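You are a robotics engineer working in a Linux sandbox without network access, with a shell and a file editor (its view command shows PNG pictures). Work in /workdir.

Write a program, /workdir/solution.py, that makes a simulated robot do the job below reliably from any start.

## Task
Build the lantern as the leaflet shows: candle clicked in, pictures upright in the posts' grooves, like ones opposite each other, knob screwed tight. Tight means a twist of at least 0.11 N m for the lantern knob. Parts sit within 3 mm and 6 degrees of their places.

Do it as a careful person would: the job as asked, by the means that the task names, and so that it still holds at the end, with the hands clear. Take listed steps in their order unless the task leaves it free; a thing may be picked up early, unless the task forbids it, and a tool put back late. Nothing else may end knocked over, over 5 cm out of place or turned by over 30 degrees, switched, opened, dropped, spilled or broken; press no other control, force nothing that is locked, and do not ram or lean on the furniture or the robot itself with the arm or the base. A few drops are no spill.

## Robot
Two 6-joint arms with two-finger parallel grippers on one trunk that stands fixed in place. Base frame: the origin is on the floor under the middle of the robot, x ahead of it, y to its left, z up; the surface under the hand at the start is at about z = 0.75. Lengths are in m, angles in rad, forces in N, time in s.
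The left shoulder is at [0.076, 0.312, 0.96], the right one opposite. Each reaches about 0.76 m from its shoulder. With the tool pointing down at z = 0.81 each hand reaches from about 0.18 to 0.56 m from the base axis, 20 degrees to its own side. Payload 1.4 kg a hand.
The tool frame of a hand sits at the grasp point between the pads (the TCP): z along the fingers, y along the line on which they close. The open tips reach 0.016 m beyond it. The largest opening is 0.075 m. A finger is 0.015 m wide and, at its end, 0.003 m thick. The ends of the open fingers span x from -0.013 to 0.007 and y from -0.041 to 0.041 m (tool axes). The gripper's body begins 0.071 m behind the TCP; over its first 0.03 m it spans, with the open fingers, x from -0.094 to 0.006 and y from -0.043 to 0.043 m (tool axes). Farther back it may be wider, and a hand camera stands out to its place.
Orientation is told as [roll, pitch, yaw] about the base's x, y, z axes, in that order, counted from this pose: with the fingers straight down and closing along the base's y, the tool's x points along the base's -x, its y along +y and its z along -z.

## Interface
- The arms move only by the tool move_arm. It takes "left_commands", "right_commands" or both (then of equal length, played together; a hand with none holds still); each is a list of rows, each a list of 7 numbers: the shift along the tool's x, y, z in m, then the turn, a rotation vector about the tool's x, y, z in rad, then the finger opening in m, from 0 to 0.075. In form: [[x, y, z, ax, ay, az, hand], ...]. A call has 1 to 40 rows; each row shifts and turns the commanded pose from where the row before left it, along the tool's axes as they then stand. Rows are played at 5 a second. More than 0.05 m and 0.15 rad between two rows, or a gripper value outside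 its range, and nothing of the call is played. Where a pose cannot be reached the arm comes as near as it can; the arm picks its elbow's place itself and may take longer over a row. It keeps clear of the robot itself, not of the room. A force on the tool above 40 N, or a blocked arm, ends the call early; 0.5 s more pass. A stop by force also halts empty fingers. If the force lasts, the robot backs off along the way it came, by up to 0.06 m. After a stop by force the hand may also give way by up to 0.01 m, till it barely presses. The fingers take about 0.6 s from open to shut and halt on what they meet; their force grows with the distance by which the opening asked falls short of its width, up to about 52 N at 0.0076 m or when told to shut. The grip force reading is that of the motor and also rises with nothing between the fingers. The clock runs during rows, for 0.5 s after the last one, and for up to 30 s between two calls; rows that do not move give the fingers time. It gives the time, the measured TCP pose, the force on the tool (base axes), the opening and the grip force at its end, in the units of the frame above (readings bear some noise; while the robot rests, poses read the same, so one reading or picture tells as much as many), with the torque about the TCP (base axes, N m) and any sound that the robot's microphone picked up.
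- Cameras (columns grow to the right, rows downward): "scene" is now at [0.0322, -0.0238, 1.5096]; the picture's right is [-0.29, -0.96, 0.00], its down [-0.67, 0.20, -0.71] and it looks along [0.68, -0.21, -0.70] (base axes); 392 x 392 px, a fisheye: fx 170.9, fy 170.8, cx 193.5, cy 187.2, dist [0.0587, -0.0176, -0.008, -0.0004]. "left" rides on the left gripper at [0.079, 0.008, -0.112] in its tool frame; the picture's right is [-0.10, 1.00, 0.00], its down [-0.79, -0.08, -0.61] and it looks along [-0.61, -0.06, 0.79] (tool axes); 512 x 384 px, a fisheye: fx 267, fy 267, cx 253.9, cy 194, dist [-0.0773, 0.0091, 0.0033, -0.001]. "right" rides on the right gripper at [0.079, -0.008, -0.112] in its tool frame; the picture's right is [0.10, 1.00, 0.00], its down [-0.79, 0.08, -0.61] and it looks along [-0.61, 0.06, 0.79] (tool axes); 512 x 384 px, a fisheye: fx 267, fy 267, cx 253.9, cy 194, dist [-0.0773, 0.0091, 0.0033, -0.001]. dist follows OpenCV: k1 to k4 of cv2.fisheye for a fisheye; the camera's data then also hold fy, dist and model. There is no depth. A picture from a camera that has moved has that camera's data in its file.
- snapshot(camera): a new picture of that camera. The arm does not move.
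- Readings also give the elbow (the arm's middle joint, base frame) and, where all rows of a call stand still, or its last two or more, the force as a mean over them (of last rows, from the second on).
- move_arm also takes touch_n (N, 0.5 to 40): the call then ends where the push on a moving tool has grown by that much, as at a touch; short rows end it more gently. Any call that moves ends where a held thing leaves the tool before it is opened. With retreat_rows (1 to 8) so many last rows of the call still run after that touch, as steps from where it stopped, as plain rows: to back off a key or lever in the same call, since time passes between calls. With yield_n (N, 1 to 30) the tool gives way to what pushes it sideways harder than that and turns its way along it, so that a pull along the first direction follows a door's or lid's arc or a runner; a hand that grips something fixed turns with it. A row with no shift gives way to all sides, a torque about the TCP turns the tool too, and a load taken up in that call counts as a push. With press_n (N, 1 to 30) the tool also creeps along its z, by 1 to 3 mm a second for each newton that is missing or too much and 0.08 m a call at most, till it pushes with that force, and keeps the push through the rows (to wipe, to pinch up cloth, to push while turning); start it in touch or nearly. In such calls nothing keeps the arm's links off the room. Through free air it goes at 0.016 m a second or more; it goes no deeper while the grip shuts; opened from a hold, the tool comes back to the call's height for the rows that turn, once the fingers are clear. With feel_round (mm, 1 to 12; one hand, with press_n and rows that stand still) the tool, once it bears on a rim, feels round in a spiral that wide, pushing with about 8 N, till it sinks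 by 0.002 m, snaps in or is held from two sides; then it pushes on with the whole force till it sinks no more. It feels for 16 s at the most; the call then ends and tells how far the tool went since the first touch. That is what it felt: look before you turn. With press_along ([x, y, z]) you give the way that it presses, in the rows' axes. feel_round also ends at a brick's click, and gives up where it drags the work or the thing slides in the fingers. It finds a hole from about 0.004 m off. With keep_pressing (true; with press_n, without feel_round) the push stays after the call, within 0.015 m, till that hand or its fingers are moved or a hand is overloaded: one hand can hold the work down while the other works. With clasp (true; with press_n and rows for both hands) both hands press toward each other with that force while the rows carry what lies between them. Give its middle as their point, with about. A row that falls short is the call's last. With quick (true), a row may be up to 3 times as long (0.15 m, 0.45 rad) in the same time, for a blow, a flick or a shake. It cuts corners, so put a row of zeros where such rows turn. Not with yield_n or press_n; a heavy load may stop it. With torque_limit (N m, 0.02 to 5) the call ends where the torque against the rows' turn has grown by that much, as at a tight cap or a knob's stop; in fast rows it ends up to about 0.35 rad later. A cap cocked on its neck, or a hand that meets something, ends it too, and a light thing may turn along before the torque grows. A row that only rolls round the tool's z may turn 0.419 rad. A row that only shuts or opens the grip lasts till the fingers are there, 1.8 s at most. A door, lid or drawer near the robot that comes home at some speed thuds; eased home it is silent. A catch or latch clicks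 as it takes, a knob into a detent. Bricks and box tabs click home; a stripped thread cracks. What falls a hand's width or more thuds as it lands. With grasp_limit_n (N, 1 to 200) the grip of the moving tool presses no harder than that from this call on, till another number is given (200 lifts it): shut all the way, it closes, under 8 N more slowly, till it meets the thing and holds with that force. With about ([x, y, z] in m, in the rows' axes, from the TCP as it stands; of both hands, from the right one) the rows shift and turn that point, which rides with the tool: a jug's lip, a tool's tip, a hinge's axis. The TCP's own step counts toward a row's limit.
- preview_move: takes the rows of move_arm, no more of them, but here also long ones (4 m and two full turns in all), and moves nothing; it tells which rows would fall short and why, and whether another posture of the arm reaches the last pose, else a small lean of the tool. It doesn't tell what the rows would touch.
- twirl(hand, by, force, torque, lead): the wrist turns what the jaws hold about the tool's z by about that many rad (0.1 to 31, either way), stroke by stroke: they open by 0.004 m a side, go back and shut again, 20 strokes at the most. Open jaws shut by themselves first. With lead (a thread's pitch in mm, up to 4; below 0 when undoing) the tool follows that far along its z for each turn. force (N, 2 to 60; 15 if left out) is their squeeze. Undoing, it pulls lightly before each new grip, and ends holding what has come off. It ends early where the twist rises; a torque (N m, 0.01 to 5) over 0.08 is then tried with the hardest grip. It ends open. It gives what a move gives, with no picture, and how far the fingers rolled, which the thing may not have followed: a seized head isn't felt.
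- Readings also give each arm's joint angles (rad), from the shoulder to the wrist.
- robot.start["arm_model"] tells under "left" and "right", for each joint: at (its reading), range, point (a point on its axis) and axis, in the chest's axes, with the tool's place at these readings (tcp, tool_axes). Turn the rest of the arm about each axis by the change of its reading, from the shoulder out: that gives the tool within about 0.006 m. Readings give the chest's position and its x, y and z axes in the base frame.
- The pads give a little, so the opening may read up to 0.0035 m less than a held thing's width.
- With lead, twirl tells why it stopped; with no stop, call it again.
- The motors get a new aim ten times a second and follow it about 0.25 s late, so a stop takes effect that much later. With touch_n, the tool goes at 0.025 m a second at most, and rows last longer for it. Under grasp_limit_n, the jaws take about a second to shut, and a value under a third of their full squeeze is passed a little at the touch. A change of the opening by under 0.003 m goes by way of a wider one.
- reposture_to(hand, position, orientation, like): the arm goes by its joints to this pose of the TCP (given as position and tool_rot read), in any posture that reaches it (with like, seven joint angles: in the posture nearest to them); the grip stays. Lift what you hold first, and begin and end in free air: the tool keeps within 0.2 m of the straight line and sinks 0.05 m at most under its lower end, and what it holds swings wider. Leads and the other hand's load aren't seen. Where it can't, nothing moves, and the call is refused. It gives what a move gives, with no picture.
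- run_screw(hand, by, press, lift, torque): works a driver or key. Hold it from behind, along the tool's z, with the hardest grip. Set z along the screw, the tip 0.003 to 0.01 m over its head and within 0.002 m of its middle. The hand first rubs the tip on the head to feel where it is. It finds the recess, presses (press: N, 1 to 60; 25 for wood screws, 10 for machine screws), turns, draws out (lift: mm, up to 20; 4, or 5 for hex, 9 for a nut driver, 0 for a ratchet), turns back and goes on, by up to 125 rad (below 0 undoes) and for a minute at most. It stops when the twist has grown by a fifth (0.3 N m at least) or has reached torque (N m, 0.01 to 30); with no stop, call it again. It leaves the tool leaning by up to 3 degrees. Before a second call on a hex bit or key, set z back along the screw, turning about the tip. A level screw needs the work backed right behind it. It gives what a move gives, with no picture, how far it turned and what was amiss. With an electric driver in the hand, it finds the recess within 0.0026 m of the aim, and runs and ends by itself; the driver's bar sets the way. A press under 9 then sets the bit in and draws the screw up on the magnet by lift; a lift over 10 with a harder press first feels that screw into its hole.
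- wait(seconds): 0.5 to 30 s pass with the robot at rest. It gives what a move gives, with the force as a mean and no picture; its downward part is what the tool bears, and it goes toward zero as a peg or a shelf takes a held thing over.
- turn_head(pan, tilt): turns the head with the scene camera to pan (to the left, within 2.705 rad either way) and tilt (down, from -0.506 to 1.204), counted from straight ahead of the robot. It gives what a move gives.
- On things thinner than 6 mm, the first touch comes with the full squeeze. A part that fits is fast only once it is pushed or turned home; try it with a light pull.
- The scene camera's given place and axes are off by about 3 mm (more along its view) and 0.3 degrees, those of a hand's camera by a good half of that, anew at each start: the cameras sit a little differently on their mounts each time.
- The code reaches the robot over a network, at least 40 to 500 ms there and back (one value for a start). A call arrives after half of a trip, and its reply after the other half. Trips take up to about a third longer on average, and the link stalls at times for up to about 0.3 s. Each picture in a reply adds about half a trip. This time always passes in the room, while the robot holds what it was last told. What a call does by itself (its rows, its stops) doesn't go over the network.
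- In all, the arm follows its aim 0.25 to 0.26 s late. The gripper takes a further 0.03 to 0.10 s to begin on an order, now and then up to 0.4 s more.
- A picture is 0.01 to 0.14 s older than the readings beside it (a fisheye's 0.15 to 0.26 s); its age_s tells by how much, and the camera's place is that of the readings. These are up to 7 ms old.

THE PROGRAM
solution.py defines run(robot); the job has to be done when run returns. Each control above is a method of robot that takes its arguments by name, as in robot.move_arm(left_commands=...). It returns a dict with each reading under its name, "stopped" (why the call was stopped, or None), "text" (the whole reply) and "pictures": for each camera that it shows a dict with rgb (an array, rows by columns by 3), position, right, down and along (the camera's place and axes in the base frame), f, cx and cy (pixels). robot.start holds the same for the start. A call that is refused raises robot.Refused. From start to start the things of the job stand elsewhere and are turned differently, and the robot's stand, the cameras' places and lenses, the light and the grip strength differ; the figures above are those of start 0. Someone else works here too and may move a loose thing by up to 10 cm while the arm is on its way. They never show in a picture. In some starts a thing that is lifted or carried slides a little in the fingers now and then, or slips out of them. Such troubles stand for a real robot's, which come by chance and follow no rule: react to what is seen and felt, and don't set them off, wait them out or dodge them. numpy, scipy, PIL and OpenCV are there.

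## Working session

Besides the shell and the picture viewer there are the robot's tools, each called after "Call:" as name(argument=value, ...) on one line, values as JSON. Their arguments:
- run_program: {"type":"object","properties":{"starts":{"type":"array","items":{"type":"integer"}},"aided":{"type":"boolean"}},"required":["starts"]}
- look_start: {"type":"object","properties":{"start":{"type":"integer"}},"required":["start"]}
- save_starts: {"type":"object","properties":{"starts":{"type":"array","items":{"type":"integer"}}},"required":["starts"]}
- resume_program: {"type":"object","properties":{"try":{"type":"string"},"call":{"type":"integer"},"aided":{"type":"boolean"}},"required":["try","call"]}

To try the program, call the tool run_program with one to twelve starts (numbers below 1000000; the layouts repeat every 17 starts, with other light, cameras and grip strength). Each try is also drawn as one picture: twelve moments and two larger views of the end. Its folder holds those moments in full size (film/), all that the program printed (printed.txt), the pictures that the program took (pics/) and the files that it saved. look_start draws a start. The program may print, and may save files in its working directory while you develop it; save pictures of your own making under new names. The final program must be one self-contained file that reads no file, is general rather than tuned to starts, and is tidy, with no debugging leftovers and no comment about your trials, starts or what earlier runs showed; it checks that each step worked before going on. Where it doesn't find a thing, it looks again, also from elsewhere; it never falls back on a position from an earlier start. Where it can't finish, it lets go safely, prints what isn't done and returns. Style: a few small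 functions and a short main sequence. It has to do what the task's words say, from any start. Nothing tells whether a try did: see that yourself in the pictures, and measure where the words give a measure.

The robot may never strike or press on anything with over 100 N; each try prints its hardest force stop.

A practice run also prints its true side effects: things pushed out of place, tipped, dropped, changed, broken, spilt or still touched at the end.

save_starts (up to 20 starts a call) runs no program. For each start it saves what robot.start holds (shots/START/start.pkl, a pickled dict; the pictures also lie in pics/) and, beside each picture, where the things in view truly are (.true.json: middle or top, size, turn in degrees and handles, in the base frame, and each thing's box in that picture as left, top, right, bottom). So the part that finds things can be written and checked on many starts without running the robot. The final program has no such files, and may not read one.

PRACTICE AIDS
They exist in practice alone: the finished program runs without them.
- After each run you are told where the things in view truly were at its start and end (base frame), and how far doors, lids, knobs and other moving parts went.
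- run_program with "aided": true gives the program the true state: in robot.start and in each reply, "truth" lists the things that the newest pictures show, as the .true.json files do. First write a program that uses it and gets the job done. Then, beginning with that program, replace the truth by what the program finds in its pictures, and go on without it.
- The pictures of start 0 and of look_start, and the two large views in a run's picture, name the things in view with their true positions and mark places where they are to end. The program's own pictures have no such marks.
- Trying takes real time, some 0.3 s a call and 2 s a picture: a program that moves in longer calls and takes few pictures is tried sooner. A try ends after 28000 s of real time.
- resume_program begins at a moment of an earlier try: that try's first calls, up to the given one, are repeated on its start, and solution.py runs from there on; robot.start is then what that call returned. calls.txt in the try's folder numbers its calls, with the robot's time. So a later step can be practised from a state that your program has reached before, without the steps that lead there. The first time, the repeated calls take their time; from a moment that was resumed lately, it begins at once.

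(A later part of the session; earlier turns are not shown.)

```bash
cd /workdir; cat src/g_*.py src/h_*.py
```

```text
# ---------------------------------------------------------------- taking and putting

# floor: lowest height of the fingertips on the part, width: between them (mm); step: turn between its grips,
# alike: turn after which it fits its seat again (degrees); entry: height over the seat at which it meets it,
# clear: height at which it is free all round (mm); push: force that takes it home (N).
# A close fit is started askew: the part leans by cock (degrees in x and y), so that its corner (mm) dips in
# first, this far short of its place (mm), and is dragged (N) till that corner meets the walls.
Kind = collections.namedtuple('Kind', 'floor width step alike entry clear push corner cock short drag',
                              defaults=[(0, 0, 0), (0, 0), (0, 0), (0, 0)])
PANEL = Kind(80, 3, 180, 180, 100.5, 112, 3, (0, 1.5, 0), (0, 9), (0, 1.5), (0, 1))
KINDS = {'base': Kind(22.5, 41, 15, 90, 0, 0, 0), 'candle': Kind(12, 34, 15, 15, 8, 9, 15),
         'post': Kind(88, 16, 90, 360, 11, 11, 3, (3.4, 3.4, 0), (7, 7), (2.5, 2.5), (1, 1)),
         'blossom panel': PANEL, 'fish panel': PANEL, 'top frame': Kind(50, 13.6, 90, 90, 11, 11, 6),
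         'large roof': Kind(23.5, 34, 90, 90, 42, 78, 3, (-7, -7, 22), (-4, -4), (2, 2), (0.5, 0.5)),
         'small roof': Kind(19.5, 26, 90, 90, 10, 42, 3, (-7, -7, 18), (-4, -4), (2, 2), (0.5, 0.5)),
         'knob': Kind(14, 28, 15, 15, 12, 12, 3)}
PINCH = at(-2 * MM, 0, 7 * MM)       # the middle of the pads, in the tool's axes
BACK = at(z=-45 * MM)                # where the tool waits before a grip and after it


def grip_pose(kind, yaw, tilt, lean=0):
    """The tool's pose in the axes of a part that it holds."""
    height = kind.floor + 8.5 * (np.cos(tilt * DEG) + abs(np.sin(tilt * DEG)))
    return tool(0, 0, height * MM, yaw * DEG, 0) @ turn(0, lean * DEG) @ turn(1, -tilt * DEG) @ inv(PINCH)


class Seat:
    """Where a part belongs: a pose in a thing's axes, shifted as the posts that take the part stand."""

    def __init__(self, holder, local, posts=()):
        self.holder, self.local, self.posts = holder, local, posts

    @property
    def pose(self):
        T = self.local if self.holder is None else self.holder.pose @ self.local
        if not self.posts:
            return T
        mouths = np.array([(6, 0, 112), (0, 6, 112)] if len(self.posts) == 2 else [(0, 0, 112)]) * MM
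        tops = np.array([min(put(inv(T) @ post.pose, mouths)[:, :2] @ [1, 1j], key=abs) for post in self.posts])
        middle, order = tops.mean(), len(tops)
        return T @ at(middle.real, middle.imag, 0, np.angle(((tops - middle) ** order).sum() * (1 if order == 2 else -1)) / order)


class Builder(Bench):
    """Takes parts and puts them in their seats."""

    def holds(self, arm, part, pose, lift, leans=(0,)):
        """The grips (yaw and tilt) with which the arm can hold the part at this pose, with their cost and lean."""
        kind, found, obstacles = KINDS[part.name], {}, self.obstacles(arm, [self.other(arm), *part.family()])
        hand = hand_shape(round(kind.width + 22))
        for yaw, tilt, lean in itertools.product(range(0, 360, kind.step), range(0, 51, 5 if kind.step > 15 else 10), leans):
            T = pose @ grip_pose(kind, yaw, tilt, lean)
            if (yaw, tilt) in found and found[yaw, tilt][0] < 3 or leeway(backward(arm.side, T)) < -0.3:
                continue
            cost = max(strain(arm.joints_for(U)) for U in (T, T @ BACK, at(z=lift) @ T)) + abs(lean) / 2
            room = cost < np.inf and gap([(hand, T), (hand, T @ BACK)], obstacles, 12 * MM)
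            if room > 1.5 * MM:
                found[yaw, tilt] = min(found.get((yaw, tilt), (np.inf,)), (cost + 4 * MM / room + ((tilt - 25) / 30) ** 2, lean))
        return found

    def plan(self, part, pose):
        """The best way to get the part to the pose: cost, arm, grip, the same with its lean, and the part's turn in its seat."""
        kind, options = KINDS[part.name], []
        for arm in self.arms:
            takes = self.holds(arm, part, part.pose, 25 * MM, (0, 3, -3, 6, -6, 9, -9) if kind is PANEL else (0,))
            puts = takes and self.holds(arm, part, pose, (kind.clear + 12) * MM)
            crossing = arm.side * (pose[1, 3] - part.pose[1, 3]) > 0.03 and part is not self.base
            options += [(takes[a][0] + puts[b][0] + 1.5 * crossing, arm, a, takes[a][1], b[0] - a[0]) for a in takes for b in puts
                        if a[1] == b[1] and (b[0] - a[0]) % kind.alike == 0]
        if not options:
            return np.inf, None, None, None, None
        cost, arm, grip, lean, spin = min(options, key=lambda o: o[0])
        return cost, arm, grip_pose(kind, *grip), grip_pose(kind, *grip, lean), turn(2, spin * DEG)

    def take(self, part, seat):
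        """Grips the part so that it can go to the seat, and lifts it."""
        kind = KINDS[part.name]
        _, arm, grip, leaning, spin = self.plan(part, seat.pose)
        if arm is None:
            raise Failed(f'no grip takes the {part.name} to its place')
        if gap([(hand_shape(75), part.pose @ leaning @ BACK)], [(hand_shape(75), self.other(arm).pose)], 0.08) < 0.08:
            self.park(self.other(arm))
        arm.grip = (kind.width + 22) * MM
        self.travel(arm, part.pose @ leaning @ BACK)
        for offset in (at(z=-20 * MM), np.eye(4)):
            if not self.look(arm).seen.get(part):
                raise Failed(f'the {part.name} is not where it was')
            arm.line(part.pose @ leaning @ offset)
        arm.settle(part.pose @ leaning, PINCH[:3, 3], 1.2 * MM)
        arm.fingers(0)
        if not -4.5 * MM < arm.opening - kind.width * MM < 2 * MM or arm.opening < 0.5 * MM:
            arm.fingers((kind.width + 22) * MM)
            arm.line(arm.pose @ BACK)
            raise Failed(f'the fingers missed the {part.name}')
        seat.local = seat.local @ spin
        self.hold(arm, part, inv(grip))
        arm.line(at(z=25 * MM) @ arm.pose, free=False)
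        self.check_hold(arm, part)

    def hold(self, arm, part, local):
        A = adjoint(inv(local) @ PINCH)
        part.set(arm, local, A @ spread(1.5, 0.3, 1.5, 0.7, 2, 0.7) @ A.T)

    def check_hold(self, arm, part):
        """Sees how the part sits in the fingers, even if it has slid."""
        A = adjoint(inv(part.local) @ PINCH)
        for slide in (1, 4):
            part.loosen(A @ spread(1, 0.1, 1, 0.2, 2, 0.2) @ A.T * slide ** 2)
            if self.look(arm).seen.get(part):
                return
        raise Failed(f'the {part.name} does not show in the fingers')

    def over(self, part, seat, height):
        """The tool pose that has the part this many mm over its seat."""
        return seat.pose @ at(z=height * MM) @ inv(part.local)

    def askew(self, part, seat, side, height, short=1.0):
        """The tool pose that has the part leaning to this side, with its corner this many mm over the rim."""
        kind = KINDS[part.name]
        corner, (x, y) = at(*np.r_[side, 1] * kind.corner * MM), side * kind.cock * DEG
        place = at(*-short * side * kind.short * MM, (kind.entry + height) * MM)
        return seat.pose @ place @ corner @ turn(1, x) @ turn(0, -y) @ inv(part.local @ corner)

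    def release(self, part, seat):
        """Lets go of the part and draws the hand back."""
        arm, local = part.parent, seat.local if seat.holder else part.pose
        arm.relax()
        arm.fingers((KINDS[part.name].width + 20) * MM)
        part.set(seat.holder, local, spread(1, 1, 1, 0.7, 0.7, 2) if seat.holder else spread(3, 3, 2, 0.1, 0.1, 2))
        arm.line(arm.pose @ BACK)
        return arm

    def set_down(self, part, seat):
        """Stands the held part on the table."""
        arm = part.parent
        self.travel(arm, self.over(part, seat, 15))
        self.check_hold(arm, part)
        arm.settle(self.over(part, seat, 8), part.local[:3, 3], 1.5 * MM)
        arm.line(self.over(part, seat, -8), free=False)
        seat.local = at(*part.pose[:2, 3], TABLE + 1 * MM, heading(part.pose))
        self.release(part, Seat(None, seat.local))
        part.local = seat.local
        if not self.look(arm).seen.get(part):
            self.locate(part)

    def height(self, part, seat):
        return (inv(seat.pose) @ part.pose)[2, 3] / MM

    def sides(self, part, seat):
        """The sides to which the part can be dragged, the best first: away from the shoulder it slides most easily."""
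        arm, obstacles = part.parent, self.obstacles(part.parent, [self.other(part.parent)])
        outward = put(inv(seat.pose), [0.06, 0.3 * arm.side, 0])[:2]

        def cost(side):
            T = self.askew(part, seat, side, 0)
            return (min(strain(arm.joints_for(T)), 9) + 3 * unit(side * KINDS[part.name].drag) @ unit(outward)
                    + 9 * (gap(self.bodies(arm, T)[:1], obstacles) < 3 * MM))
        return sorted(CORNERS, key=cost)

    def align(self, part, seat, side, height):
        """Brings the held part askew over its seat, as both hand cameras see it."""
        arm, corner = part.parent, put(part.local, np.multiply(KINDS[part.name].corner, [0, 0, MM]))
        for _ in range(3):
            arm.settle(self.askew(part, seat, side, height), corner)
            self.look(self.other(arm))
            self.check_hold(arm, part)
            corner = put(part.local, np.multiply(KINDS[part.name].corner, [0, 0, MM]))
            if norm((put(arm.pose, corner) - put(self.askew(part, seat, side, height), corner))[:2]) < 1.1 * MM:
                return

    def start(self, part, seat, side):
        """Sets the part down on the rim, drags it to the walls and stands it up; if it doesn't sink, stirs it."""
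        arm, kind = part.parent, KINDS[part.name]
        corner = put(part.local, np.r_[side, 1] * kind.corner * MM)
        down, drag = np.array([0, 0, -2.0]), seat.pose[:3, :2] @ (side * kind.drag)
        rise = (put(arm.pose, corner) - put(self.askew(part, seat, side, 0), corner))[2]
        arm.line(at(z=-rise - 2 * MM) @ arm.pose, 3 * MM, free=False)
        sunk = self.over(part, seat, kind.entry - 4)
        arm.press(corner, (self.askew(part, seat, side, -2, 0), down + drag), (sunk, down + 0.7 * drag), (sunk, down + drag / 2))
        if self.height(part, seat) > kind.entry - 3:
            arm.press(corner, *[(seat.pose @ turn(2, 2.5 * DEG * np.sin(1.6 * a)) @ inv(seat.pose) @ sunk,
                                 down + drag / 3 + 0.07 * a * np.array([np.cos(a), np.sin(a), 0])) for a in np.arange(0, 13, 0.8)], rows=2)
        arm.relax()
        return self.height(part, seat) < kind.entry - 3

    def enter(self, part, seat):
        """Carries the held part to its seat and starts it there. Where it stays on the rim, it is lifted and aimed again."""
        arm, kind, sides = part.parent, KINDS[part.name], self.sides(part, seat)
        poses = [self.over(part, seat, h) for h in (0, kind.entry / 2, kind.clear + 12)] + [self.askew(part, seat, s, 3) for s in sides[:2]]
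        way = [(shape.grown(ELBOW_ROOM), T) for pose in poses for shape, T in self.bodies(arm, pose)[:1]]
        try:
            self.face(self.other(arm), put(seat.pose, [0, 0, (kind.entry + kind.corner[2]) * MM]), 20 * DEG, avoid=way + self.bodies(arm, poses[2]))
        except Failed:
            self.park(self.other(arm))
        self.travel(arm, self.over(part, seat, kind.clear + 12))
        self.check_hold(arm, part)
        for attempt in range(8):
            side = sides[int(attempt % 3 == 2)]
            if kind.clear > kind.entry + 3:
                arm.line(self.askew(part, seat, side, kind.clear - kind.entry + 6))
                self.align(part, seat, side, kind.clear - kind.entry + 3)
            else:
                arm.line(self.askew(part, seat, side, 6))
                self.align(part, seat, side, 3)
            if self.start(part, seat, side):
                return
            arm.line(at(z=(kind.clear + 8 - self.height(part, seat)) * MM) @ arm.pose, free=False)
            self.check_hold(arm, part)
        raise Failed(f'the {part.name} does not go in')

    def insert(self, part, seat):
        """Puts the held part in its seat, pushes it home and sees that it stays there."""
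        arm, kind = part.parent, KINDS[part.name]
        self.enter(part, seat)
        arm.line(self.over(part, seat, 0), 5 * MM, free=False)
        arm.press(part.local[:3, 3], (self.over(part, seat, 0), [0, 0, -kind.push]))
        self.release(part, seat)
        views = [self.look(arm), self.look(self.other(arm))]
        miss = untwist(inv(seat.pose) @ part.pose)
        if not any(view.seen.get(part) for view in views) or norm(miss[:3]) > 2 * MM:
            raise Failed(f'the {part.name} does not sit in its place')


# ---------------------------------------------------------------- the lantern

SIDES = [turn(2, k * np.pi / 2) @ at(0, PITCH * MM, 0.0215) for k in range(4)]
POST_PLACES = [turn(2, k * np.pi / 2) @ at(-PITCH * MM, -PITCH * MM, 0.0102) for k in range(4)]


class Lantern(Builder):
    """The leaflet's steps."""

    def attempt(self, part, seat, put_in):
        """Takes the part and puts it in; after a mishap it finds the part again and starts over."""
        for _ in range(2):
            try:
                if part.parent not in self.arms:
                    self.take(part, seat)
                return put_in(part, seat)
            except Failed as trouble:
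                print(trouble)
                self.recover(part)
        raise Failed(f'the {part.name} is not in its place')

    def recover(self, part):
        if part.parent is None:
            self.locate(part)

    def crowding(self, pose):
        """The loose parts that would be in the way of the base at this pose."""
        loose = (self.candle, self.knob, self.frame, self.large, self.small)
        return [p for p in loose if gap([(self.base.shape, pose)], [(p.shape, p.pose)], 0.04) < 0.035]

    def awkwardness(self, pose):
        """How hard it would be to get at the base at this pose, and to slide the panels in."""
        if gap([(self.base.shape, pose)], [(self.rack.shape, self.rack.pose)]) < 8 * MM or put(pose, self.base.shape.points)[:, 0].min() < self.edge:
            return np.inf
        grips = [at(z=0.125) @ grip_pose(PANEL, yaw, tilt) for yaw in (0, 180) for tilt in (15, 30, 40)]
        worst = max(min(strain(backward(1, pose @ side @ grip)) for grip in grips) for side in SIDES)
        return worst + 0.4 * len(self.crowding(pose))

    def place_base(self):
        """Brings the base to a place beside the rack where both hands can work on it."""
        x0, y0 = max(self.edge + 0.08, 0.28), self.rack.pose[1, 3]
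        places = [at(x0 + x, y0 - y, TABLE, yaw * DEG) for x in np.arange(0, 0.2, 0.02) for y in (0.195, 0.21, 0.225) for yaw in range(-30, 31, 10)]
        best = min(places, key=self.awkwardness)
        if self.awkwardness(self.base.pose) < self.awkwardness(best) + 0.3:
            best = self.base.pose
        for part in self.crowding(best):
            self.put_aside(part)
        if norm(best - self.base.pose) > 0.05:
            self.attempt(self.base, Seat(None, best), self.set_down)

    def put_aside(self, part):
        """Stands a part that is in the way on the free table left of the rack."""
        places = [at(self.edge + x, self.rack.pose[1, 3] + y, TABLE) for x in (0.1, 0.16) for y in (0.34, 0.42)]
        obstacles = [(t.shape, t.pose) for t in self.things() if t.name in SEEN]
        places = [T for T in places if gap([(part.shape, T)], obstacles, 0.05) >= 0.05]
        self.attempt(part, Seat(None, min(places, key=lambda T: self.plan(part, T)[0])), self.set_down)

    def insert_candle(self):
        self.attempt(self.candle, Seat(self.base, at(z=0.022)), self.insert)

    def insert_posts(self):
        """Each post goes to the corner at which its grooves face inward with the least turn; the far ones go first."""
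        cost = [[self.plan(post, self.base.pose @ place)[0] for place in POST_PLACES] for post in self.posts]
        order = min(itertools.permutations(range(4)), key=lambda o: sum(min(cost[i][k], 99) for k, i in enumerate(o)))
        self.posts = [self.posts[i] for i in order]
        for k in sorted(range(4), key=lambda k: -norm((self.base.pose @ POST_PLACES[k])[:2, 3] - [0.06, 0.3])):
            self.attempt(self.posts[k], Seat(self.base, POST_PLACES[k]), self.insert)

    def insert_panels(self):
        """The blossom panels go in opposite each other, then the fish panels."""
        free = list(range(4))
        for name in ('blossom panel', 'fish panel'):
            pair = [panel for panel in self.panels if panel.name == name]
            cost = {(p, k): min(self.plan(p, self.base.pose @ SIDES[k])[0], 99) for p in pair for k in free}
            first = min(free, key=lambda k: cost[pair[0], k] + cost[pair[1], (k + 2) % 4])
            for panel, k in zip(pair, (first, (first + 2) % 4)):
                free.remove(k)
                self.attempt(panel, Seat(self.base, SIDES[k], [self.posts[(k + 2) % 4], self.posts[(k + 3) % 4]]), self.insert)

    def put_on_top(self):
        self.attempt(self.frame, Seat(self.base, at(z=0.122), self.posts), self.insert)
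        self.attempt(self.large, Seat(self.frame, at(z=0.011)), self.insert)
        self.attempt(self.small, Seat(self.frame, at(z=0.047)), self.insert)

    def screw_knob(self):
        self.attempt(self.knob, Seat(self.frame, at(z=0.077)), self.insert)
```

```bash
cd /workdir; cat dev/hooks.py dev/b.sh dev/build.py dev/dry.py dev/rp.py dev/core.py dev/ed.py dev/draw.py
```

```text
# ---- dev hooks
CK=None
import zlib,base64,pickle,time,traceback,os,builtins,re
np.set_printoptions(precision=2,suppress=True,linewidth=200)
class Spy:
    def __init__(s,robot): s.r=robot;s.n=0;s.truth={};s.t=0;s.last=None;s.log=[]
    def __getattr__(s,k):
        f=getattr(s.r,k)
        if k in('start','Refused'): return f
        def call(**a):
            s.n+=1;r=f(**a);s.t=r.get('t',s.t);s.last=r
            if r.get('truth') is not None and k=='snapshot': s.truth=r['truth']
            for m in re.findall(r'(?:sound|heard|microphone)[^\n]*',r['text']): say('   SOUND',m)
            if r.get('stopped') or 'out of reach' in r['text']: say('   STOP',k,r.get('stopped'),tail(r))
            return r
        return call
def hook(cls,name,before=None,after=None):
    f=getattr(cls,name)
    def g(s,*a,**k):
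        if before: before(s,*a,**k)
        r=f(s,*a,**k)
        if after: after(s,r,*a,**k)
        return r
    setattr(cls,name,g)
SPY=None;B=None;SC=[];NL=[0]
LOGF=open('log.txt','a',buffering=1)
def say(*a): builtins.print(f'[{SPY.n} {SPY.t:.0f}s]',*a,file=LOGF)
def print(*a,**k): say('PRINT',*a);builtins.print(f'[{SPY.n}]',*a)
def tail(r): return re.sub(r'^(t:|left_|right_|left joints|right joints|chest|head)[^\n]*\n?','',r['text'],flags=re.M).replace('\n',' ')
def rel(part,seat): return untwist(inv(seat.pose)@part.pose)*np.repeat([1/MM,1/DEG],3)
hook(Bench,'fit',after=lambda s,r,view,nodes,needed=np.inf,share=0: SC.append((nodes[0],r)) if r is not None and needed<9 else 0)
def looked(s,view,arm):
    NL[0]+=1
    say(f'look {NL[0]} {arm.name}',' '.join(f"{n.name[:3]}{r:.2f}{'' if r>=SEEN[n.name] else '!'}" for n,r in SC));SC.clear()
    os.makedirs('ov',exist_ok=True);cv2.imwrite(f'ov/{NL[0]:03d}.jpg',overlay(s,view,[t for t in s.things() if t.name in SEEN]),[1,92])
def state(b):
    d=[]
    for n in b.nodes:
        e={k:v for k,v in n.__dict__.items() if k not in('world','robot','shape','parent','camera')};e['parent']=n.parent and b.nodes.index(n.parent);d.append(e)
    return dict(nodes=d,cov=b.cov.copy(),edge=b.edge,posts=[b.nodes.index(p) for p in b.posts],n=SPY.n,nl=NL[0])
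def restore(b,st):
    for n,e in zip(b.nodes,st['nodes']):
        n.__dict__.update(e);n.parent=None if e['parent'] is None else b.nodes[e['parent']]
        n.rest=next(r for r in [UPRIGHT,*LYING.values()] if np.allclose(r,n.rest));n.shape=hand_shape(round(n.opening/MM)) if n.name in SIDE else SHAPES.get(n.name)
    b.cov,b.edge,b.posts=st['cov'].copy(),st['edge'],[b.nodes[i] for i in st['posts']];NL[0]=st['nl']
def snapped(s,view,camera):
    os.makedirs('st',exist_ok=True)
    if camera is not s.head: pickle.dump((state(s),camera.parent.name,view.picture,SPY.truth),open(f'st/{NL[0]+1:03d}.pkl','wb'))
hook(Bench,'snapshot',after=snapped)
hook(Bench,'look',after=looked)
hook(Bench,'locate',before=lambda s,p:say('locate',p.name,p.known))
hook(Bench,'spot',after=lambda s,r,v,p:say('spot',p.name,p.known and p.pose[:2,3].round(3).tolist()))
hook(Bench,'read_rack',after=lambda s,r:say('rack',[round(heading(p.pose)/DEG) for p in s.posts],[p.name[:4] for p in s.panels]))
def took(s,r,part,seat): a=part.parent;say('took',part.name,a.name,'opening',a.opening,'tilt',round(np.arccos(-a.pose[2,2])/DEG),'in hand',untwist(inv(G0[0])@part.local)*np.repeat([1/MM,1/DEG],3))
G0=[0]
hook(Builder,'hold',before=lambda s,arm,part,local:G0.__setitem__(0,local))
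hook(Builder,'take',before=lambda s,p,seat:say('TAKE',p.name,p.pose[:3,3].round(3).tolist()),after=took)
hook(Builder,'align',after=lambda s,r,part,seat,side,h:(CUR.__setitem__(slice(None),[part,seat]),say('aligned',side,h,'miss',untwist(inv(s.askew(part,seat,side,h)@part.local)@part.pose)*np.repeat([1/MM,1/DEG],3))))
CUR=[]
hook(Arm,'press',after=lambda s,r,*a,**k:CUR and say('  pressed',len(a)-1,rel(*CUR),SPY.last.get(s.name+'_wrist_force')))
hook(Builder,'start',after=lambda s,r,part,seat,side:say('  START',part.name,r,rel(part,seat)))
hook(Builder,'release',before=lambda s,part,seat:say('release',rel(part,seat),SPY.last.get(part.parent.name+'_wrist_force')))
hook(Builder,'insert',after=lambda s,r,part,seat:say('INSERTED',part.name,rel(part,seat)))
NP=[0]
hook(Arm,'play',after=lambda s,r,*a,**k:SPY.log.append((SPY.n,s.name,s.aim,s.q,s.centre,s.way,SPY.last.get(s.name+'_wrist_force'))))
def dev_run(robot,steps):
    global SPY,B
    SPY=Spy(robot);t=time.time()
    try:
        if CK: SPY.start=dict(robot.wait(seconds=0.5),pictures={h:robot.snapshot(camera=h)['pictures'][h] for h in SIDE})
        B=Lantern(SPY)
        if CK: st=pickle.loads(zlib.decompress(base64.b85decode(CK)));restore(B,st);SPY.n=st['n']+3
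        for step in steps: say('STEP',step);pickle.dump(state(B),open(f'ck_{step}.pkl','wb'));getattr(B,step)()
        pickle.dump(state(B),open('ck_end.pkl','wb'))
    except Exception: say(traceback.format_exc());builtins.print(traceback.format_exc()[-300:])
    pickle.dump(SPY.log,open('log.pkl','wb'));print('end, real',round(time.time()-t),'cpu',round(time.process_time()))
# usage: [EXP=dev/x.py] b.sh "steps" [checkpoint.pkl or st/NNN.pkl]
cd /workdir; python3 dev/build.py dev/draw.py dev/hooks.py $EXP "def run(robot): dev_run(robot,'$1'.split())"
[ -n "$2" ] && python3 -c "
import zlib,base64,pickle
d=pickle.load(open('$2','rb'));d=d[0] if isinstance(d,tuple) else d
open('solution.py','a').write('CK='+repr(base64.b85encode(zlib.compress(pickle.dumps(d))))+'\n');print('resume at call',d['n'])"
true
import sys,glob
src=''.join(open(f).read() for f in sorted(glob.glob('/workdir/src/[a-z]_*.py')))
for f in sys.argv[1:]: src+='\n'+(open(f).read() if f.endswith('.py') else f+'\n')
compile(src,'solution.py','exec');open('/workdir/solution.py','w').write(src);print(len(src.split('\n')),'lines')
from core import *
import json
class Refused(Exception): pass
class Fake:
    Refused=Refused
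    def turn_head(s,**k): pass
def layout(s):
    th=[]
    for f in glob.glob(f'shots/{s}/pics/*.true.json'): th+=json.load(open(f))['things']
    T={}
    for n,p,y in truths(th): T.setdefault(n,{})[tuple(p)]=y
    if 'knob' not in T: T['knob']={(0.724,-0.375,0.75):0}
    P=sorted(T['post'].items());d=np.subtract(P[3][0],P[0][0]);yaw=np.arctan2(d[1],d[0])
    return T,at(*P[0][0][:2],TABLE,yaw)@at(0.1,0.085),[y for _,y in P]
class Dry(Lantern):
    def look(s,arm):
        v=type('V',(),{})();v.seen={t:True for t in s.things()};s.looks+=1;return v
    def plan(s,part,pose):
        r=super().plan(part,pose);s.last=r;return r
    def take(s,part,seat):
        p=part.pose;super().take(part,seat);c,arm,g,l,_=s.last;z=(p@l)[:3,2];y=lambda T:round(heading(T@DOWN)/DEG-0)
        print(f' {part.name[:5]}:{arm.name[0]}{c:.1f} t{np.arccos(-g[2,2])/DEG:.0f} {y(p@g)}>{y(seat.pose@g)}',end='')
    def recover(s,part): raise Failed('give up')
def patch(a):
    def play(aims,rest=1,**o):
        if len(aims): a.aim=aims[-1]
    def move(path,free=True): a.q=path[-1];a.weight=a.load(a.q);a.opening=a.grip;a.shape=hand_shape(round(a.grip/MM))
    def fingers(o,limit=0):
        a.grip=o;a.opening=o or a.opening-22*MM
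    a.play,a.move,a.fingers=play,move,fingers;a.press=lambda p,*st,**o:move([a.joints_for(st[-1][0])]);a.settle=lambda T,*k,**o:move([a.joints_for(T)]);a.sync=lambda:0
for s in map(int,sys.argv[1:]):
    rb=Fake();rb.start=pickle.load(open(f'shots/{s}/start.pkl','rb'));b=Dry(rb);b.looks=0;T,R,yaws=layout(s);t0=time.time()
    for a in b.arms: patch(a);b.park(a)
    Z=spread(0,0,0,0,0,0);b.rack.set(None,R,Z);b.edge=R[0,3]-0.21;b.leaflet.set(None,at(*R[:3,3]),Z)
    for i,(post,panel) in enumerate(zip(b.posts,b.panels)):
        post.set(b.rack,at(0.052*i-0.1,-0.085,0.008,yaws[i]*DEG-heading(R)),Z);panel.set(b.rack,at(0.052*i-0.102,0.04,0.006,np.pi/2),Z)
    for p in(b.base,b.frame,b.large,b.small,b.knob,b.candle):
        (q,y),=list(T[p.name].items())[:1];p.set(None,at(*q,y*DEG),Z)
    print(s,end=':')
    try:
        b.place_base();print(' @',b.base.pose[:2,3].round(2),round(wrap(heading(b.base.pose)/DEG,90)),round(b.awkwardness(b.base.pose),1),end='')
        b.insert_candle();b.insert_posts();b.insert_panels();b.put_on_top();b.screw_knob()
    except Failed as e: print('  FAILED',e,end='')
    print(f' [{time.time()-t0:.0f}s {b.looks}]',flush=True)
from core import *
_h=open('/workdir/dev/hooks.py').read();NL=[0]
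exec(_h[_h.index('def restore'):_h.index('def snapped')])
class _R: start=pickle.load(open('/workdir/shots/0/start.pkl','rb'))
def load(run,i):
    st,h,pic,truth=pickle.load(open(f'/workdir/runs/{run}/st/{i:03d}.pkl','rb'));b=Lantern(_R());restore(b,st);a=b.arms[h=='right']
    return b,a,View(pic,a.camera)
def zoom(b,v,P,half=30,k=7,nodes=None,gamma=0.6):
    uv=project(v.picture,put(inv(v.camera.pose),P));o=np.round(uv).astype(int)
    im=cv2.getRectSubPix(v.picture['rgb'],(2*half+1,2*half+1),(float(o[0]),float(o[1])))[...,::-1]
    im=cv2.resize((np.clip(im/v.camera.grey.mean()/1.1,0,1)**gamma*255).astype(np.uint8),None,fx=k,fy=k,interpolation=cv2.INTER_CUBIC)
    for n in nodes or []:
        for u in (b.edges(v,n)['uv']-o+half+0.5)*k-0.5: cv2.circle(im,tuple(int(a) for a in (u*16).round()),14,(255,255,0),-1,cv2.LINE_AA,4)
    return im[::-1,::-1].copy()
def refit(b,v,a):
    b.snapshot=lambda c:v
    return b.look(a)
import os;os.environ['OMP_NUM_THREADS']=os.environ['OPENBLAS_NUM_THREADS']='1'
import cv2;cv2.setNumThreads(1)
import pickle,glob,time,sys
for _f in sorted(glob.glob('/workdir/src/[a-z]_*.py')): exec(compile(open(_f).read(),_f,'exec'))
exec(compile(open('/workdir/dev/draw.py').read(),'draw.py','exec'))
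def sub(f,a,b):
    f='/workdir/'+f;s=open(f).read();assert s.count(a)>=1,(f,a);open(f,'w').write(s.replace(a,b))
def between(f,a,b,new):
    f='/workdir/'+f;s=open(f).read();i=s.index(a);j=s.index(b,i) if b else len(s);open(f,'w').write(s[:i]+new+s[j:])
np.set_printoptions(precision=4,suppress=True,linewidth=200)
NAMES={'lantern base':'base','lantern post':'post','plastic candle':'candle','lantern knob':'knob','lantern parts rack':'rack','lantern parts tray':'tray'}
def truths(th): return [(NAMES.get(t['name'],t['name']),np.r_[t['centre'][:2],t['foot_top_z'][0]],t.get('yaw',0)) for t in th]
def terr(node,th):
    c=[(norm(p-node.pose[:3,3]),p,y) for n,p,y in truths(th) if n==node.name]
    if not c: return None
    _,p,y=min(c,key=lambda t:t[0]);per={'candle':1e-6,'knob':1e-6,'post':360}.get(node.name,90)
    return np.r_[(node.pose[:3,3]-p)/MM,wrap(heading(node.pose)/DEG-y,per)].round(1)
def overlay(world,view,nodes=None,scale=2):
    rgb=view.picture['rgb'];g=150/view.camera.grey.mean()
    im=cv2.resize(np.clip(rgb[...,::-1]*g,0,255).astype(np.uint8),None,fx=scale,fy=scale,interpolation=cv2.INTER_CUBIC)
    for n in nodes or [t for t in world.things() if t.name not in SIDE]:
        for u in (world.edges(view,n)['uv'][::2]+0.5)*scale-0.5: cv2.circle(im,tuple(int(a) for a in (u*16).round()),9,(255,255,0),-1,cv2.LINE_AA,4)
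    return im if im.shape[0]==im.shape[1] else im[::-1,::-1].copy()
```

View /workdir/start0/pics/000_scene.png

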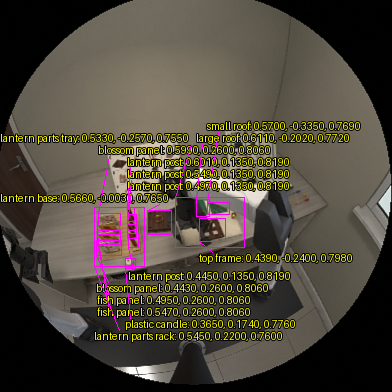

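```bash
cd /workdir; ls runs/021_start8 | head -30; grep -v "look " runs/021_start8/log.txt | cut -c1-170 | tail -70
```

```text
calls.txt
ck_insert_candle.pkl
ck_insert_panels.pkl
ck_insert_posts.pkl
ck_place_base.pkl
ck_put_on_top.pkl
ck_screw_knob.pkl
ck_survey.pkl
film.png
log.pkl
log.txt
ov
printed.txt
solution.py
st
[511 947s] took fish panel left opening 0.0019 tilt 35 in hand [-2.78  0.05  0.88  0.06  0.76  0.16]
[533 980s] aligned [1 1] 14.5 miss [ 1.6   0.93 -0.58  0.06  0.12 -0.12]
[535 987s]   pressed 3 [ 4.92  7.57 88.26  1.04 -1.93  0.56] [-7.2, 1.7, -3.8]
[536 988s]   START fish panel True [ 4.06  7.49 89.16  0.89 -1.83  0.48]
[538 994s]   pressed 1 [ 2.64  2.47 -0.05  0.25 -0.38  0.21] [-0.5, 0.5, 3.0]
[538 994s] release [ 2.64  2.47 -0.05  0.25 -0.38  0.21] [-0.5, 0.5, 3.0]
[543 999s] INSERTED fish panel [ 0.52 -0.82 -0.24  1.47  0.    1.12]
[543 999s] TAKE fish panel [0.552, 0.269, 0.751]
[555 1018s] took fish panel left opening 0.0023 tilt 25 in hand [-0.48 -0.22  2.75 -0.14 -1.16  0.32]
[569 1042s] aligned [-1 -1] 14.5 miss [ 0.97  0.35  1.85  0.19  0.05 -0.03]
[571 1049s]   pressed 3 [ 5.67 -5.2  95.25 -0.91  0.06  0.27] [0.7, -0.1, 1.2]
[572 1050s]   START fish panel True [ 8.43 -4.59 93.33 -0.64 -0.2   0.49]
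[574 1056s]   pressed 1 [ 0.97  1.39  0.49 -0.52  0.7   0.07] [1.4, -0.2, 3.5]
[574 1056s] release [ 0.97  1.39  0.49 -0.52  0.7   0.07] [1.4, -0.2, 3.5]
[579 1060s] INSERTED fish panel [ 0.56 -0.57 -0.08 -0.54 -0.45  0.16]
[579 1060s] STEP put_on_top
[579 1060s] TAKE top frame [0.447, -0.183, 0.755]
[591 1084s] took top frame right opening 0.0132 tilt 24 in hand [-1.57  0.33 -0.15  0.04  0.34  0.3 ]
[613 1120s] aligned [1 1] 3 miss [-2.6  -1.18  2.52 -0.24  0.27  0.3 ]
[615 1126s]   pressed 3 [-2.35 -1.73 11.95  0.01  0.02  0.12] [0.5, 2.3, 6.7]
[616 1134s]   pressed 17 [ 4.6  -2.71 12.45 -0.32 -1.17  1.78] [1.3, 1.6, 4.2]
[617 1134s]   START top frame False [ 4.88 -2.51 13.28 -0.32 -1.23  1.89]
[628 1145s] aligned [1 1] 3 miss [ 0.71 -0.08 -1.39 -0.14 -0.09 -0.  ]
[630 1150s]   pressed 3 [ 0.22 -1.14 11.82 -0.07 -0.23 -0.06] [1.9, 2.6, 8.4]
[631 1158s]   pressed 17 [ 9.22  0.49 11.51  0.19 -1.98  1.08] [1.0, 1.5, 3.9]
[632 1159s]   START top frame False [ 9.35  1.1  12.34  0.28 -2.15  1.07]
[646 1172s] aligned [-1  1] 3 miss [ 0.32  0.01 -1.26 -0.19  0.09 -0.09]
[648 1178s]   pressed 3 [-1.49 -2.09  2.26 -0.4   0.63 -0.18] [-1.2, -1.0, 0.5]
[649 1179s]   START top frame True [-0.58 -2.56  2.88 -0.29  0.57 -0.36]
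[651 1182s]   pressed 1 [-1.66 -0.47  0.2   0.08  0.15  0.31] [-2.5, -1.9, 6.2]
[651 1182s] release [-1.66 -0.47  0.2   0.08  0.15  0.31] [-2.5, -1.9, 6.2]
[656 1187s] INSERTED top frame [-0.3   0.14  1.59  0.11  0.03  0.5 ]
[656 1187s] TAKE large roof [0.608, -0.196, 0.753]
[667 1207s] took large roof right opening 0.0331 tilt 28 in hand [-0.85  0.21 -0.59  0.02  0.72  0.52]
[678 1224s] aligned [1 1] 39 miss [-0.26 -0.29  1.45 -0.02  0.01 -0.08]
[680 1232s]   pressed 3 [-2.11 -1.06 28.15  0.17  0.97  0.07] [-3.8, -4.3, -2.3]
[681 1234s]   START large roof True [-0.97 -2.3  28.45  0.12  0.91 -0.07]
[683 1237s]   pressed 1 [-0.08 -0.1   1.79  0.11  0.    0.14] [0.5, 0.5, 6.7]
[683 1237s] release [-0.08 -0.1   1.79  0.11  0.    0.14] [0.5, 0.5, 6.7]
[688 1242s] INSERTED large roof [ 0.56  0.17  0.6  -0.04  0.28 -0.06]
[688 1242s] TAKE small roof [0.604, -0.346, 0.754]
[700 1262s] took small roof right opening 0.025 tilt 29 in hand [-0.94  0.31 -1.14  0.17  1.47  0.19]
[710 1278s] aligned [1 1] 35 miss [-0.62  0.28 -0.08 -0.38  0.02 -0.1 ]
[712 1286s]   pressed 3 [-0.03  0.93  2.33  0.88 -0.02  0.13] [-2.7, -3.4, -0.2]
[713 1287s]   START small roof True [ 0.94 -0.37  3.44  0.87 -0.13 -0.1 ]
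[715 1290s]   pressed 1 [-0.11  0.47  1.8   0.44 -0.05  0.14] [3.2, 2.5, 8.9]
[715 1290s] release [-0.11  0.47  1.8   0.44 -0.05  0.14] [3.2, 2.5, 8.9]
[720 1294s] INSERTED small roof [ 0.71  0.33  0.52 -0.04 -1.11  0.23]
[720 1294s] STEP screw_knob
[720 1294s] TAKE knob [0.484, -0.368, 0.752]
[730 1313s] took knob right opening 0.0263 tilt 30 in hand [ 2.71  0.51 -2.    0.65 -6.18 -0.03]
[749 1340s] aligned [1 1] 3 miss [ 0.06 -0.71  0.31  0.26 -0.36 -0.08]
[751 1346s]   pressed 3 [ 0.01  0.08  9.82  0.34 -0.26 -0.02] [-5.7, -3.7, -1.6]
[752 1353s]   pressed 17 [ 2.26 -5.28  9.63 -0.86 -0.57  2.2 ] [-1.1, -1.7, 0.2]
[753 1354s]   START knob False [ 2.2  -5.33 10.23 -0.86 -0.57  2.21]
[772 1381s]    STOP move_arm None right hand out of reach, approached as far as the arm can: row 5 (row 5: the arm would meet the robot's body; short by 0.009 m and 0.0 r
[773 1381s] PRINT the right arm was stopped: out of reach
[775 1382s] PRINT the right arm does not reach far enough
[775 1382s] Traceback (most recent call last):
  File "solution.py", line 1290, in dev_run
    for step in steps: say('STEP',step);pickle.dump(state(B),open(f'ck_{step}.pkl','wb'));getattr(B,step)()
                                                                                          ~~~~~~~~~~~~~~~^^
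  File "solution.py", line 1201, in screw_knob
    self.attempt(self.knob, Seat(self.frame, at(z=0.077)), self.insert)
    ~~~~~~~~~~~~^^^^^^^^^^^^^^^^^^^^^^^^^^^^^^^^^^^^^^^^^^^^^^^^^^^^^^^
  File "solution.py", line 1135, in attempt
    raise Failed(f'the {part.name} is not in its place')
<run_path>.Failed: the knob is not in its place

[775 1382s] PRINT end, real 2144 cpu 167
```

View /workdir/runs/021_start8/film.png

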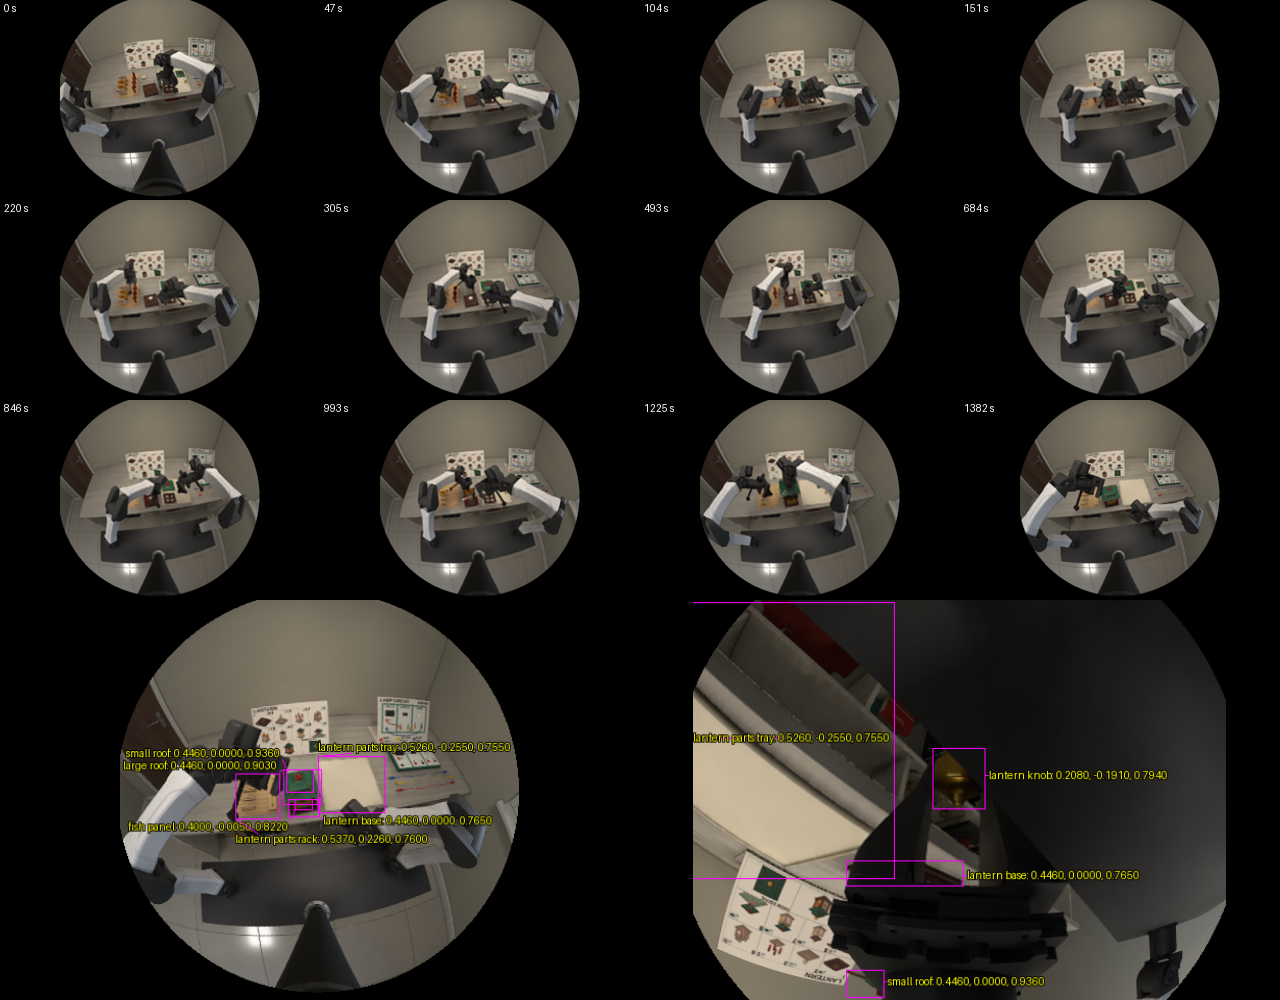

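```bash
cd /workdir; ls runs/021_start8/ov | tail -3; grep "look " runs/021_start8/log.txt | tail -16 | cut -c1-150; cat dev/xp6.py | head -50; grep -n "" runs/021_start8/calls.txt | sed -n 718,756p | cut -c1-120
```

```text
227.jpg
228.jpg
229.jpg
[724 1305s] look 214 right kno0.88
[730 1313s] look 215 right kno0.94
[732 1316s] look 216 left lar0.97 sma0.92
[734 1323s] look 217 right lar1.03 sma0.87 kno0.93
[737 1326s] look 218 left lar0.91 sma0.86 kno0.77
[738 1326s] look 219 right lar1.06 sma0.86 kno0.92
[743 1334s] look 220 left lar0.91 sma0.85 kno0.89
[744 1334s] look 221 right lar1.05 sma0.87 kno0.91
[748 1340s] look 222 left lar0.92 sma0.87 kno0.96
[749 1340s] look 223 right lar1.05 sma0.90 kno0.92
[755 1355s] look 224 right lar1.14 sma0.90 kno0.90
[761 1364s] look 225 left lar0.92 sma0.88 kno0.90
[762 1364s] look 226 right lar1.01 sma0.86 kno0.91
[767 1372s] look 227 left lar0.92 sma0.82 kno0.92
[768 1372s] look 228 right bas0.88 lar1.00 sma0.86 kno0.85
[775 1382s] look 229 left lar0.97 sma0.94
def exp(s):
    rng=np.random.default_rng(int(abs(s.arms[0].q[0])*1e4));out=[];t0=time.time()
    for a in s.arms: a.sync();s.park(a)
    def probe(arm,poses,kind):
        last=forward(arm.side,arm.aim)[0];mid=tool(0.33,0.3*arm.side,1.0,0,0.3);P=[last,mid]+poses
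        rows=[[*untwist(inv(a)@b).tolist(),arm.grip] for a,b in zip(P,P[1:])]
        try: r=s.robot.preview_move(**{arm.name+'_commands':rows})['text']
        except s.robot.Refused as e: r='REFUSED '+str(e)
        o=s.other(arm);out.append((kind,arm.side,poses,forward(o.side,o.q)[0],r))
    for n in range(30):
        arm=s.arms[n%2];y=rng.uniform(-0.15,0.2)*arm.side;z=rng.uniform(0.78,0.97);yaw=rng.uniform(-1.2,0.9)*arm.side;t=rng.uniform(0.1,0.8)
        probe(arm,[tool(x,y,z,yaw,t) for x in np.arange(0.36,0.18,-0.005)],'body')
    for m in range(3):
        R=s.arms[1];s.travel(R,tool(rng.uniform(0.27,0.38),rng.uniform(-0.14,-0.05),rng.uniform(0.92,0.98),rng.uniform(0.3,1.5),rng.uniform(0.1,0.6)))
        for n in range(12):
            x=R.pose[0,3]+rng.uniform(-0.05,0.1);z=rng.uniform(0.86,1.0);yaw=rng.uniform(-1.6,0.5);t=rng.uniform(0.1,0.7)
            probe(s.arms[0],[tool(x,R.pose[1,3]+y,z,yaw,t) for y in np.arange(0.21,0.0,-0.006)],'arm')
    pickle.dump(out,open('probe.pkl','wb'));print('wall',round(t0)%10000,round(time.time())%10000)
Lantern.exp=exp
718:718 1293.8 s move_arm
719:719 1293.8 s snapshot
720:720 1294.2 s snapshot
721:721 1302.7 s move_arm
722:722 1302.8 s snapshot
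723:723 1304.6 s move_arm
724:724 1304.7 s snapshot
725:725 1306.3 s move_arm
726:726 1308.1 s move_arm
727:727 1309.8 s move_arm
728:728 1311.4 s move_arm
729:729 1313.0 s move_arm
730:730 1313.1 s snapshot
731:731 1316.2 s move_arm
732:732 1316.2 s snapshot
733:733 1322.7 s move_arm
734:734 1322.8 s snapshot
735:735 1324.1 s move_arm
736:736 1325.8 s move_arm
737:737 1325.9 s snapshot
738:738 1326.3 s snapshot
739:739 1328.4 s move_arm
740:740 1330.2 s move_arm
741:741 1332.0 s move_arm
742:742 1333.7 s move_arm
743:743 1333.8 s snapshot
744:744 1334.2 s snapshot
745:745 1336.3 s move_arm
746:746 1338.1 s move_arm
747:747 1339.8 s move_arm
748:748 1339.9 s snapshot
749:749 1340.3 s snapshot
750:750 1341.8 s move_arm
751:751 1345.6 s move_arm
752:752 1353.2 s move_arm
753:753 1354.2 s move_arm
754:754 1355.4 s move_arm
755:755 1355.5 s snapshot
756:756 1357.0 s move_arm
```

```bash
cd /workdir; for r in runs/021_start*; do echo "== $r"; awk '/STEP insert_candle/,/STEP insert_posts/' $r/log.txt | grep -E "pressed|START|SOUND|INSERTED|PRINT" | cut -c1-110 | sed 's/  */ /g' | head -8; done; for r in runs/021_start*; do echo -n "$r posts: "; awk '/STEP insert_posts/,/STEP insert_panels/' $r/log.txt | grep -E "aligned|START|INSERTED" | awk '/aligned/{s=$0; sub(/.*aligned /,"",s); sub(/\].*/,"",s); gsub(/[\[ ]/,"",s); printf "(%s)", s} /START/{printf "%s ", ($0~/True/)?"T":"F"} /INSERTED/{printf "| "}'; echo; done
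```

```text
== runs/021_start0
== runs/021_start1
== runs/021_start2
[47 108s] PRINT no grip takes the candle to its place
[80 214s] PRINT end, real 249 cpu 30
== runs/021_start3
[57 133s] PRINT the left arm was stopped: stopped in row 10 (left hand): the held thing left the tool; the com
[78 166s] pressed 3 [-1.9 3.89 3.91 0.62 0.37 0.1 ] [-0.1, -0.4, 2.4]
[79 168s] START candle True [-1.46 3.76 4.43 0.52 0.32 0.16]
[81 171s] pressed 1 [-24.21 35.67 -39.13 7.24 4.98 -0.15] [-1.1, 0.5, 6.2]
[86 176s] INSERTED candle [ 1.12 -0.68 0.8 -0.11 0.64 -0.31]
== runs/021_start4
[65 136s] pressed 3 [ 0.25 -1.73 2.89 0.01 -0.37 0.02] [-1.0, -1.6, 1.9]
[66 136s] START candle True [ 1.17 -1.61 3.33 0.15 -0.39 -0.03]
[68 139s] SOUND heard: snap
[68 139s] pressed 1 [-0.43 -4.88 -2.34 -0.94 0.08 -0.08] [-1.9, -1.4, 16.9]
[73 144s] INSERTED candle [-0.05 0.01 -0.16 0.41 -0.29 -0.63]
== runs/021_start6
== runs/021_start7
[72 171s] pressed 3 [ 1.63 -0.34 4.8 0.1 -0.21 0.41] [-0.1, 0.4, 1.8]
[73 172s] START candle False [ 1.61 -0.87 5.33 0.05 -0.1 0.45]
[82 184s] pressed 3 [ 1.46 0.08 6.14 -0.01 0.12 0.09] [-1.4, -0.1, 2.7]
[83 192s] pressed 17 [ 2.3 -2.91 4.43 -0.29 0.05 2.13] [-1.4, 0.9, 1.4]
[84 193s] START candle True [ 1.51 -2.33 4.74 -0.24 0.29 2.18]
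[86 196s] SOUND heard: snap
[86 196s] pressed 1 [ 3.48 -0.36 -2.15 0.03 -0.65 -0.08] [0.7, -0.6, 17.2]
[91 201s] INSERTED candle [ 0.2 -0.21 0.38 -0.27 0.59 0.28]
== runs/021_start8
[57 126s] pressed 3 [ 1.37 1.02 7.23 0.08 -0.35 0.2 ] [0.3, 0.1, 4.6]
[58 134s] pressed 17 [ 2.37 2.02 7.48 -0.01 -0.65 2.19] [-0.4, 0.1, 2.7]
[59 135s] START candle False [ 3. 0.92 8.57 -0.1 -0.76 2.19]
[70 151s] pressed 3 [-2.55 0.54 4.96 0.02 0.45 0.16] [1.0, -0.8, 1.8]
[71 152s] START candle False [-1.93 0.35 6.05 0.03 0.28 0.16]
[85 171s] pressed 3 [ 0.32 0.64 6.89 -0.09 0.05 -0.15] [0.2, 0.5, 5.3]
[86 179s] pressed 17 [ 0.65 2.48 6.99 -0.43 0.01 1.86] [-1.8, 0.2, 4.4]
[87 180s] START candle False [ 1.38 2.3 7.89 -0.62 -0.11 1.8 ]
runs/021_start0 posts: 
runs/021_start1 posts: 
runs/021_start2 posts: 
runs/021_start3 posts: (1-1)T | (-11)T | (1-1)F (1-1)T | (11)T | 
runs/021_start4 posts: (-11)F (-11)T | (-11)T | (1-1)T | (11)T | 
runs/021_start6 posts: 
runs/021_start7 posts: (-11)F (-11)F (1-1)T 
runs/021_start8 posts: (1-1)F (1-1)T | (-11)F (-11)F (-1-1)F (-11)F (-11)F (-1-1)T | (1-1)F (1-1)F (-1-1)T | (11)T | 
```

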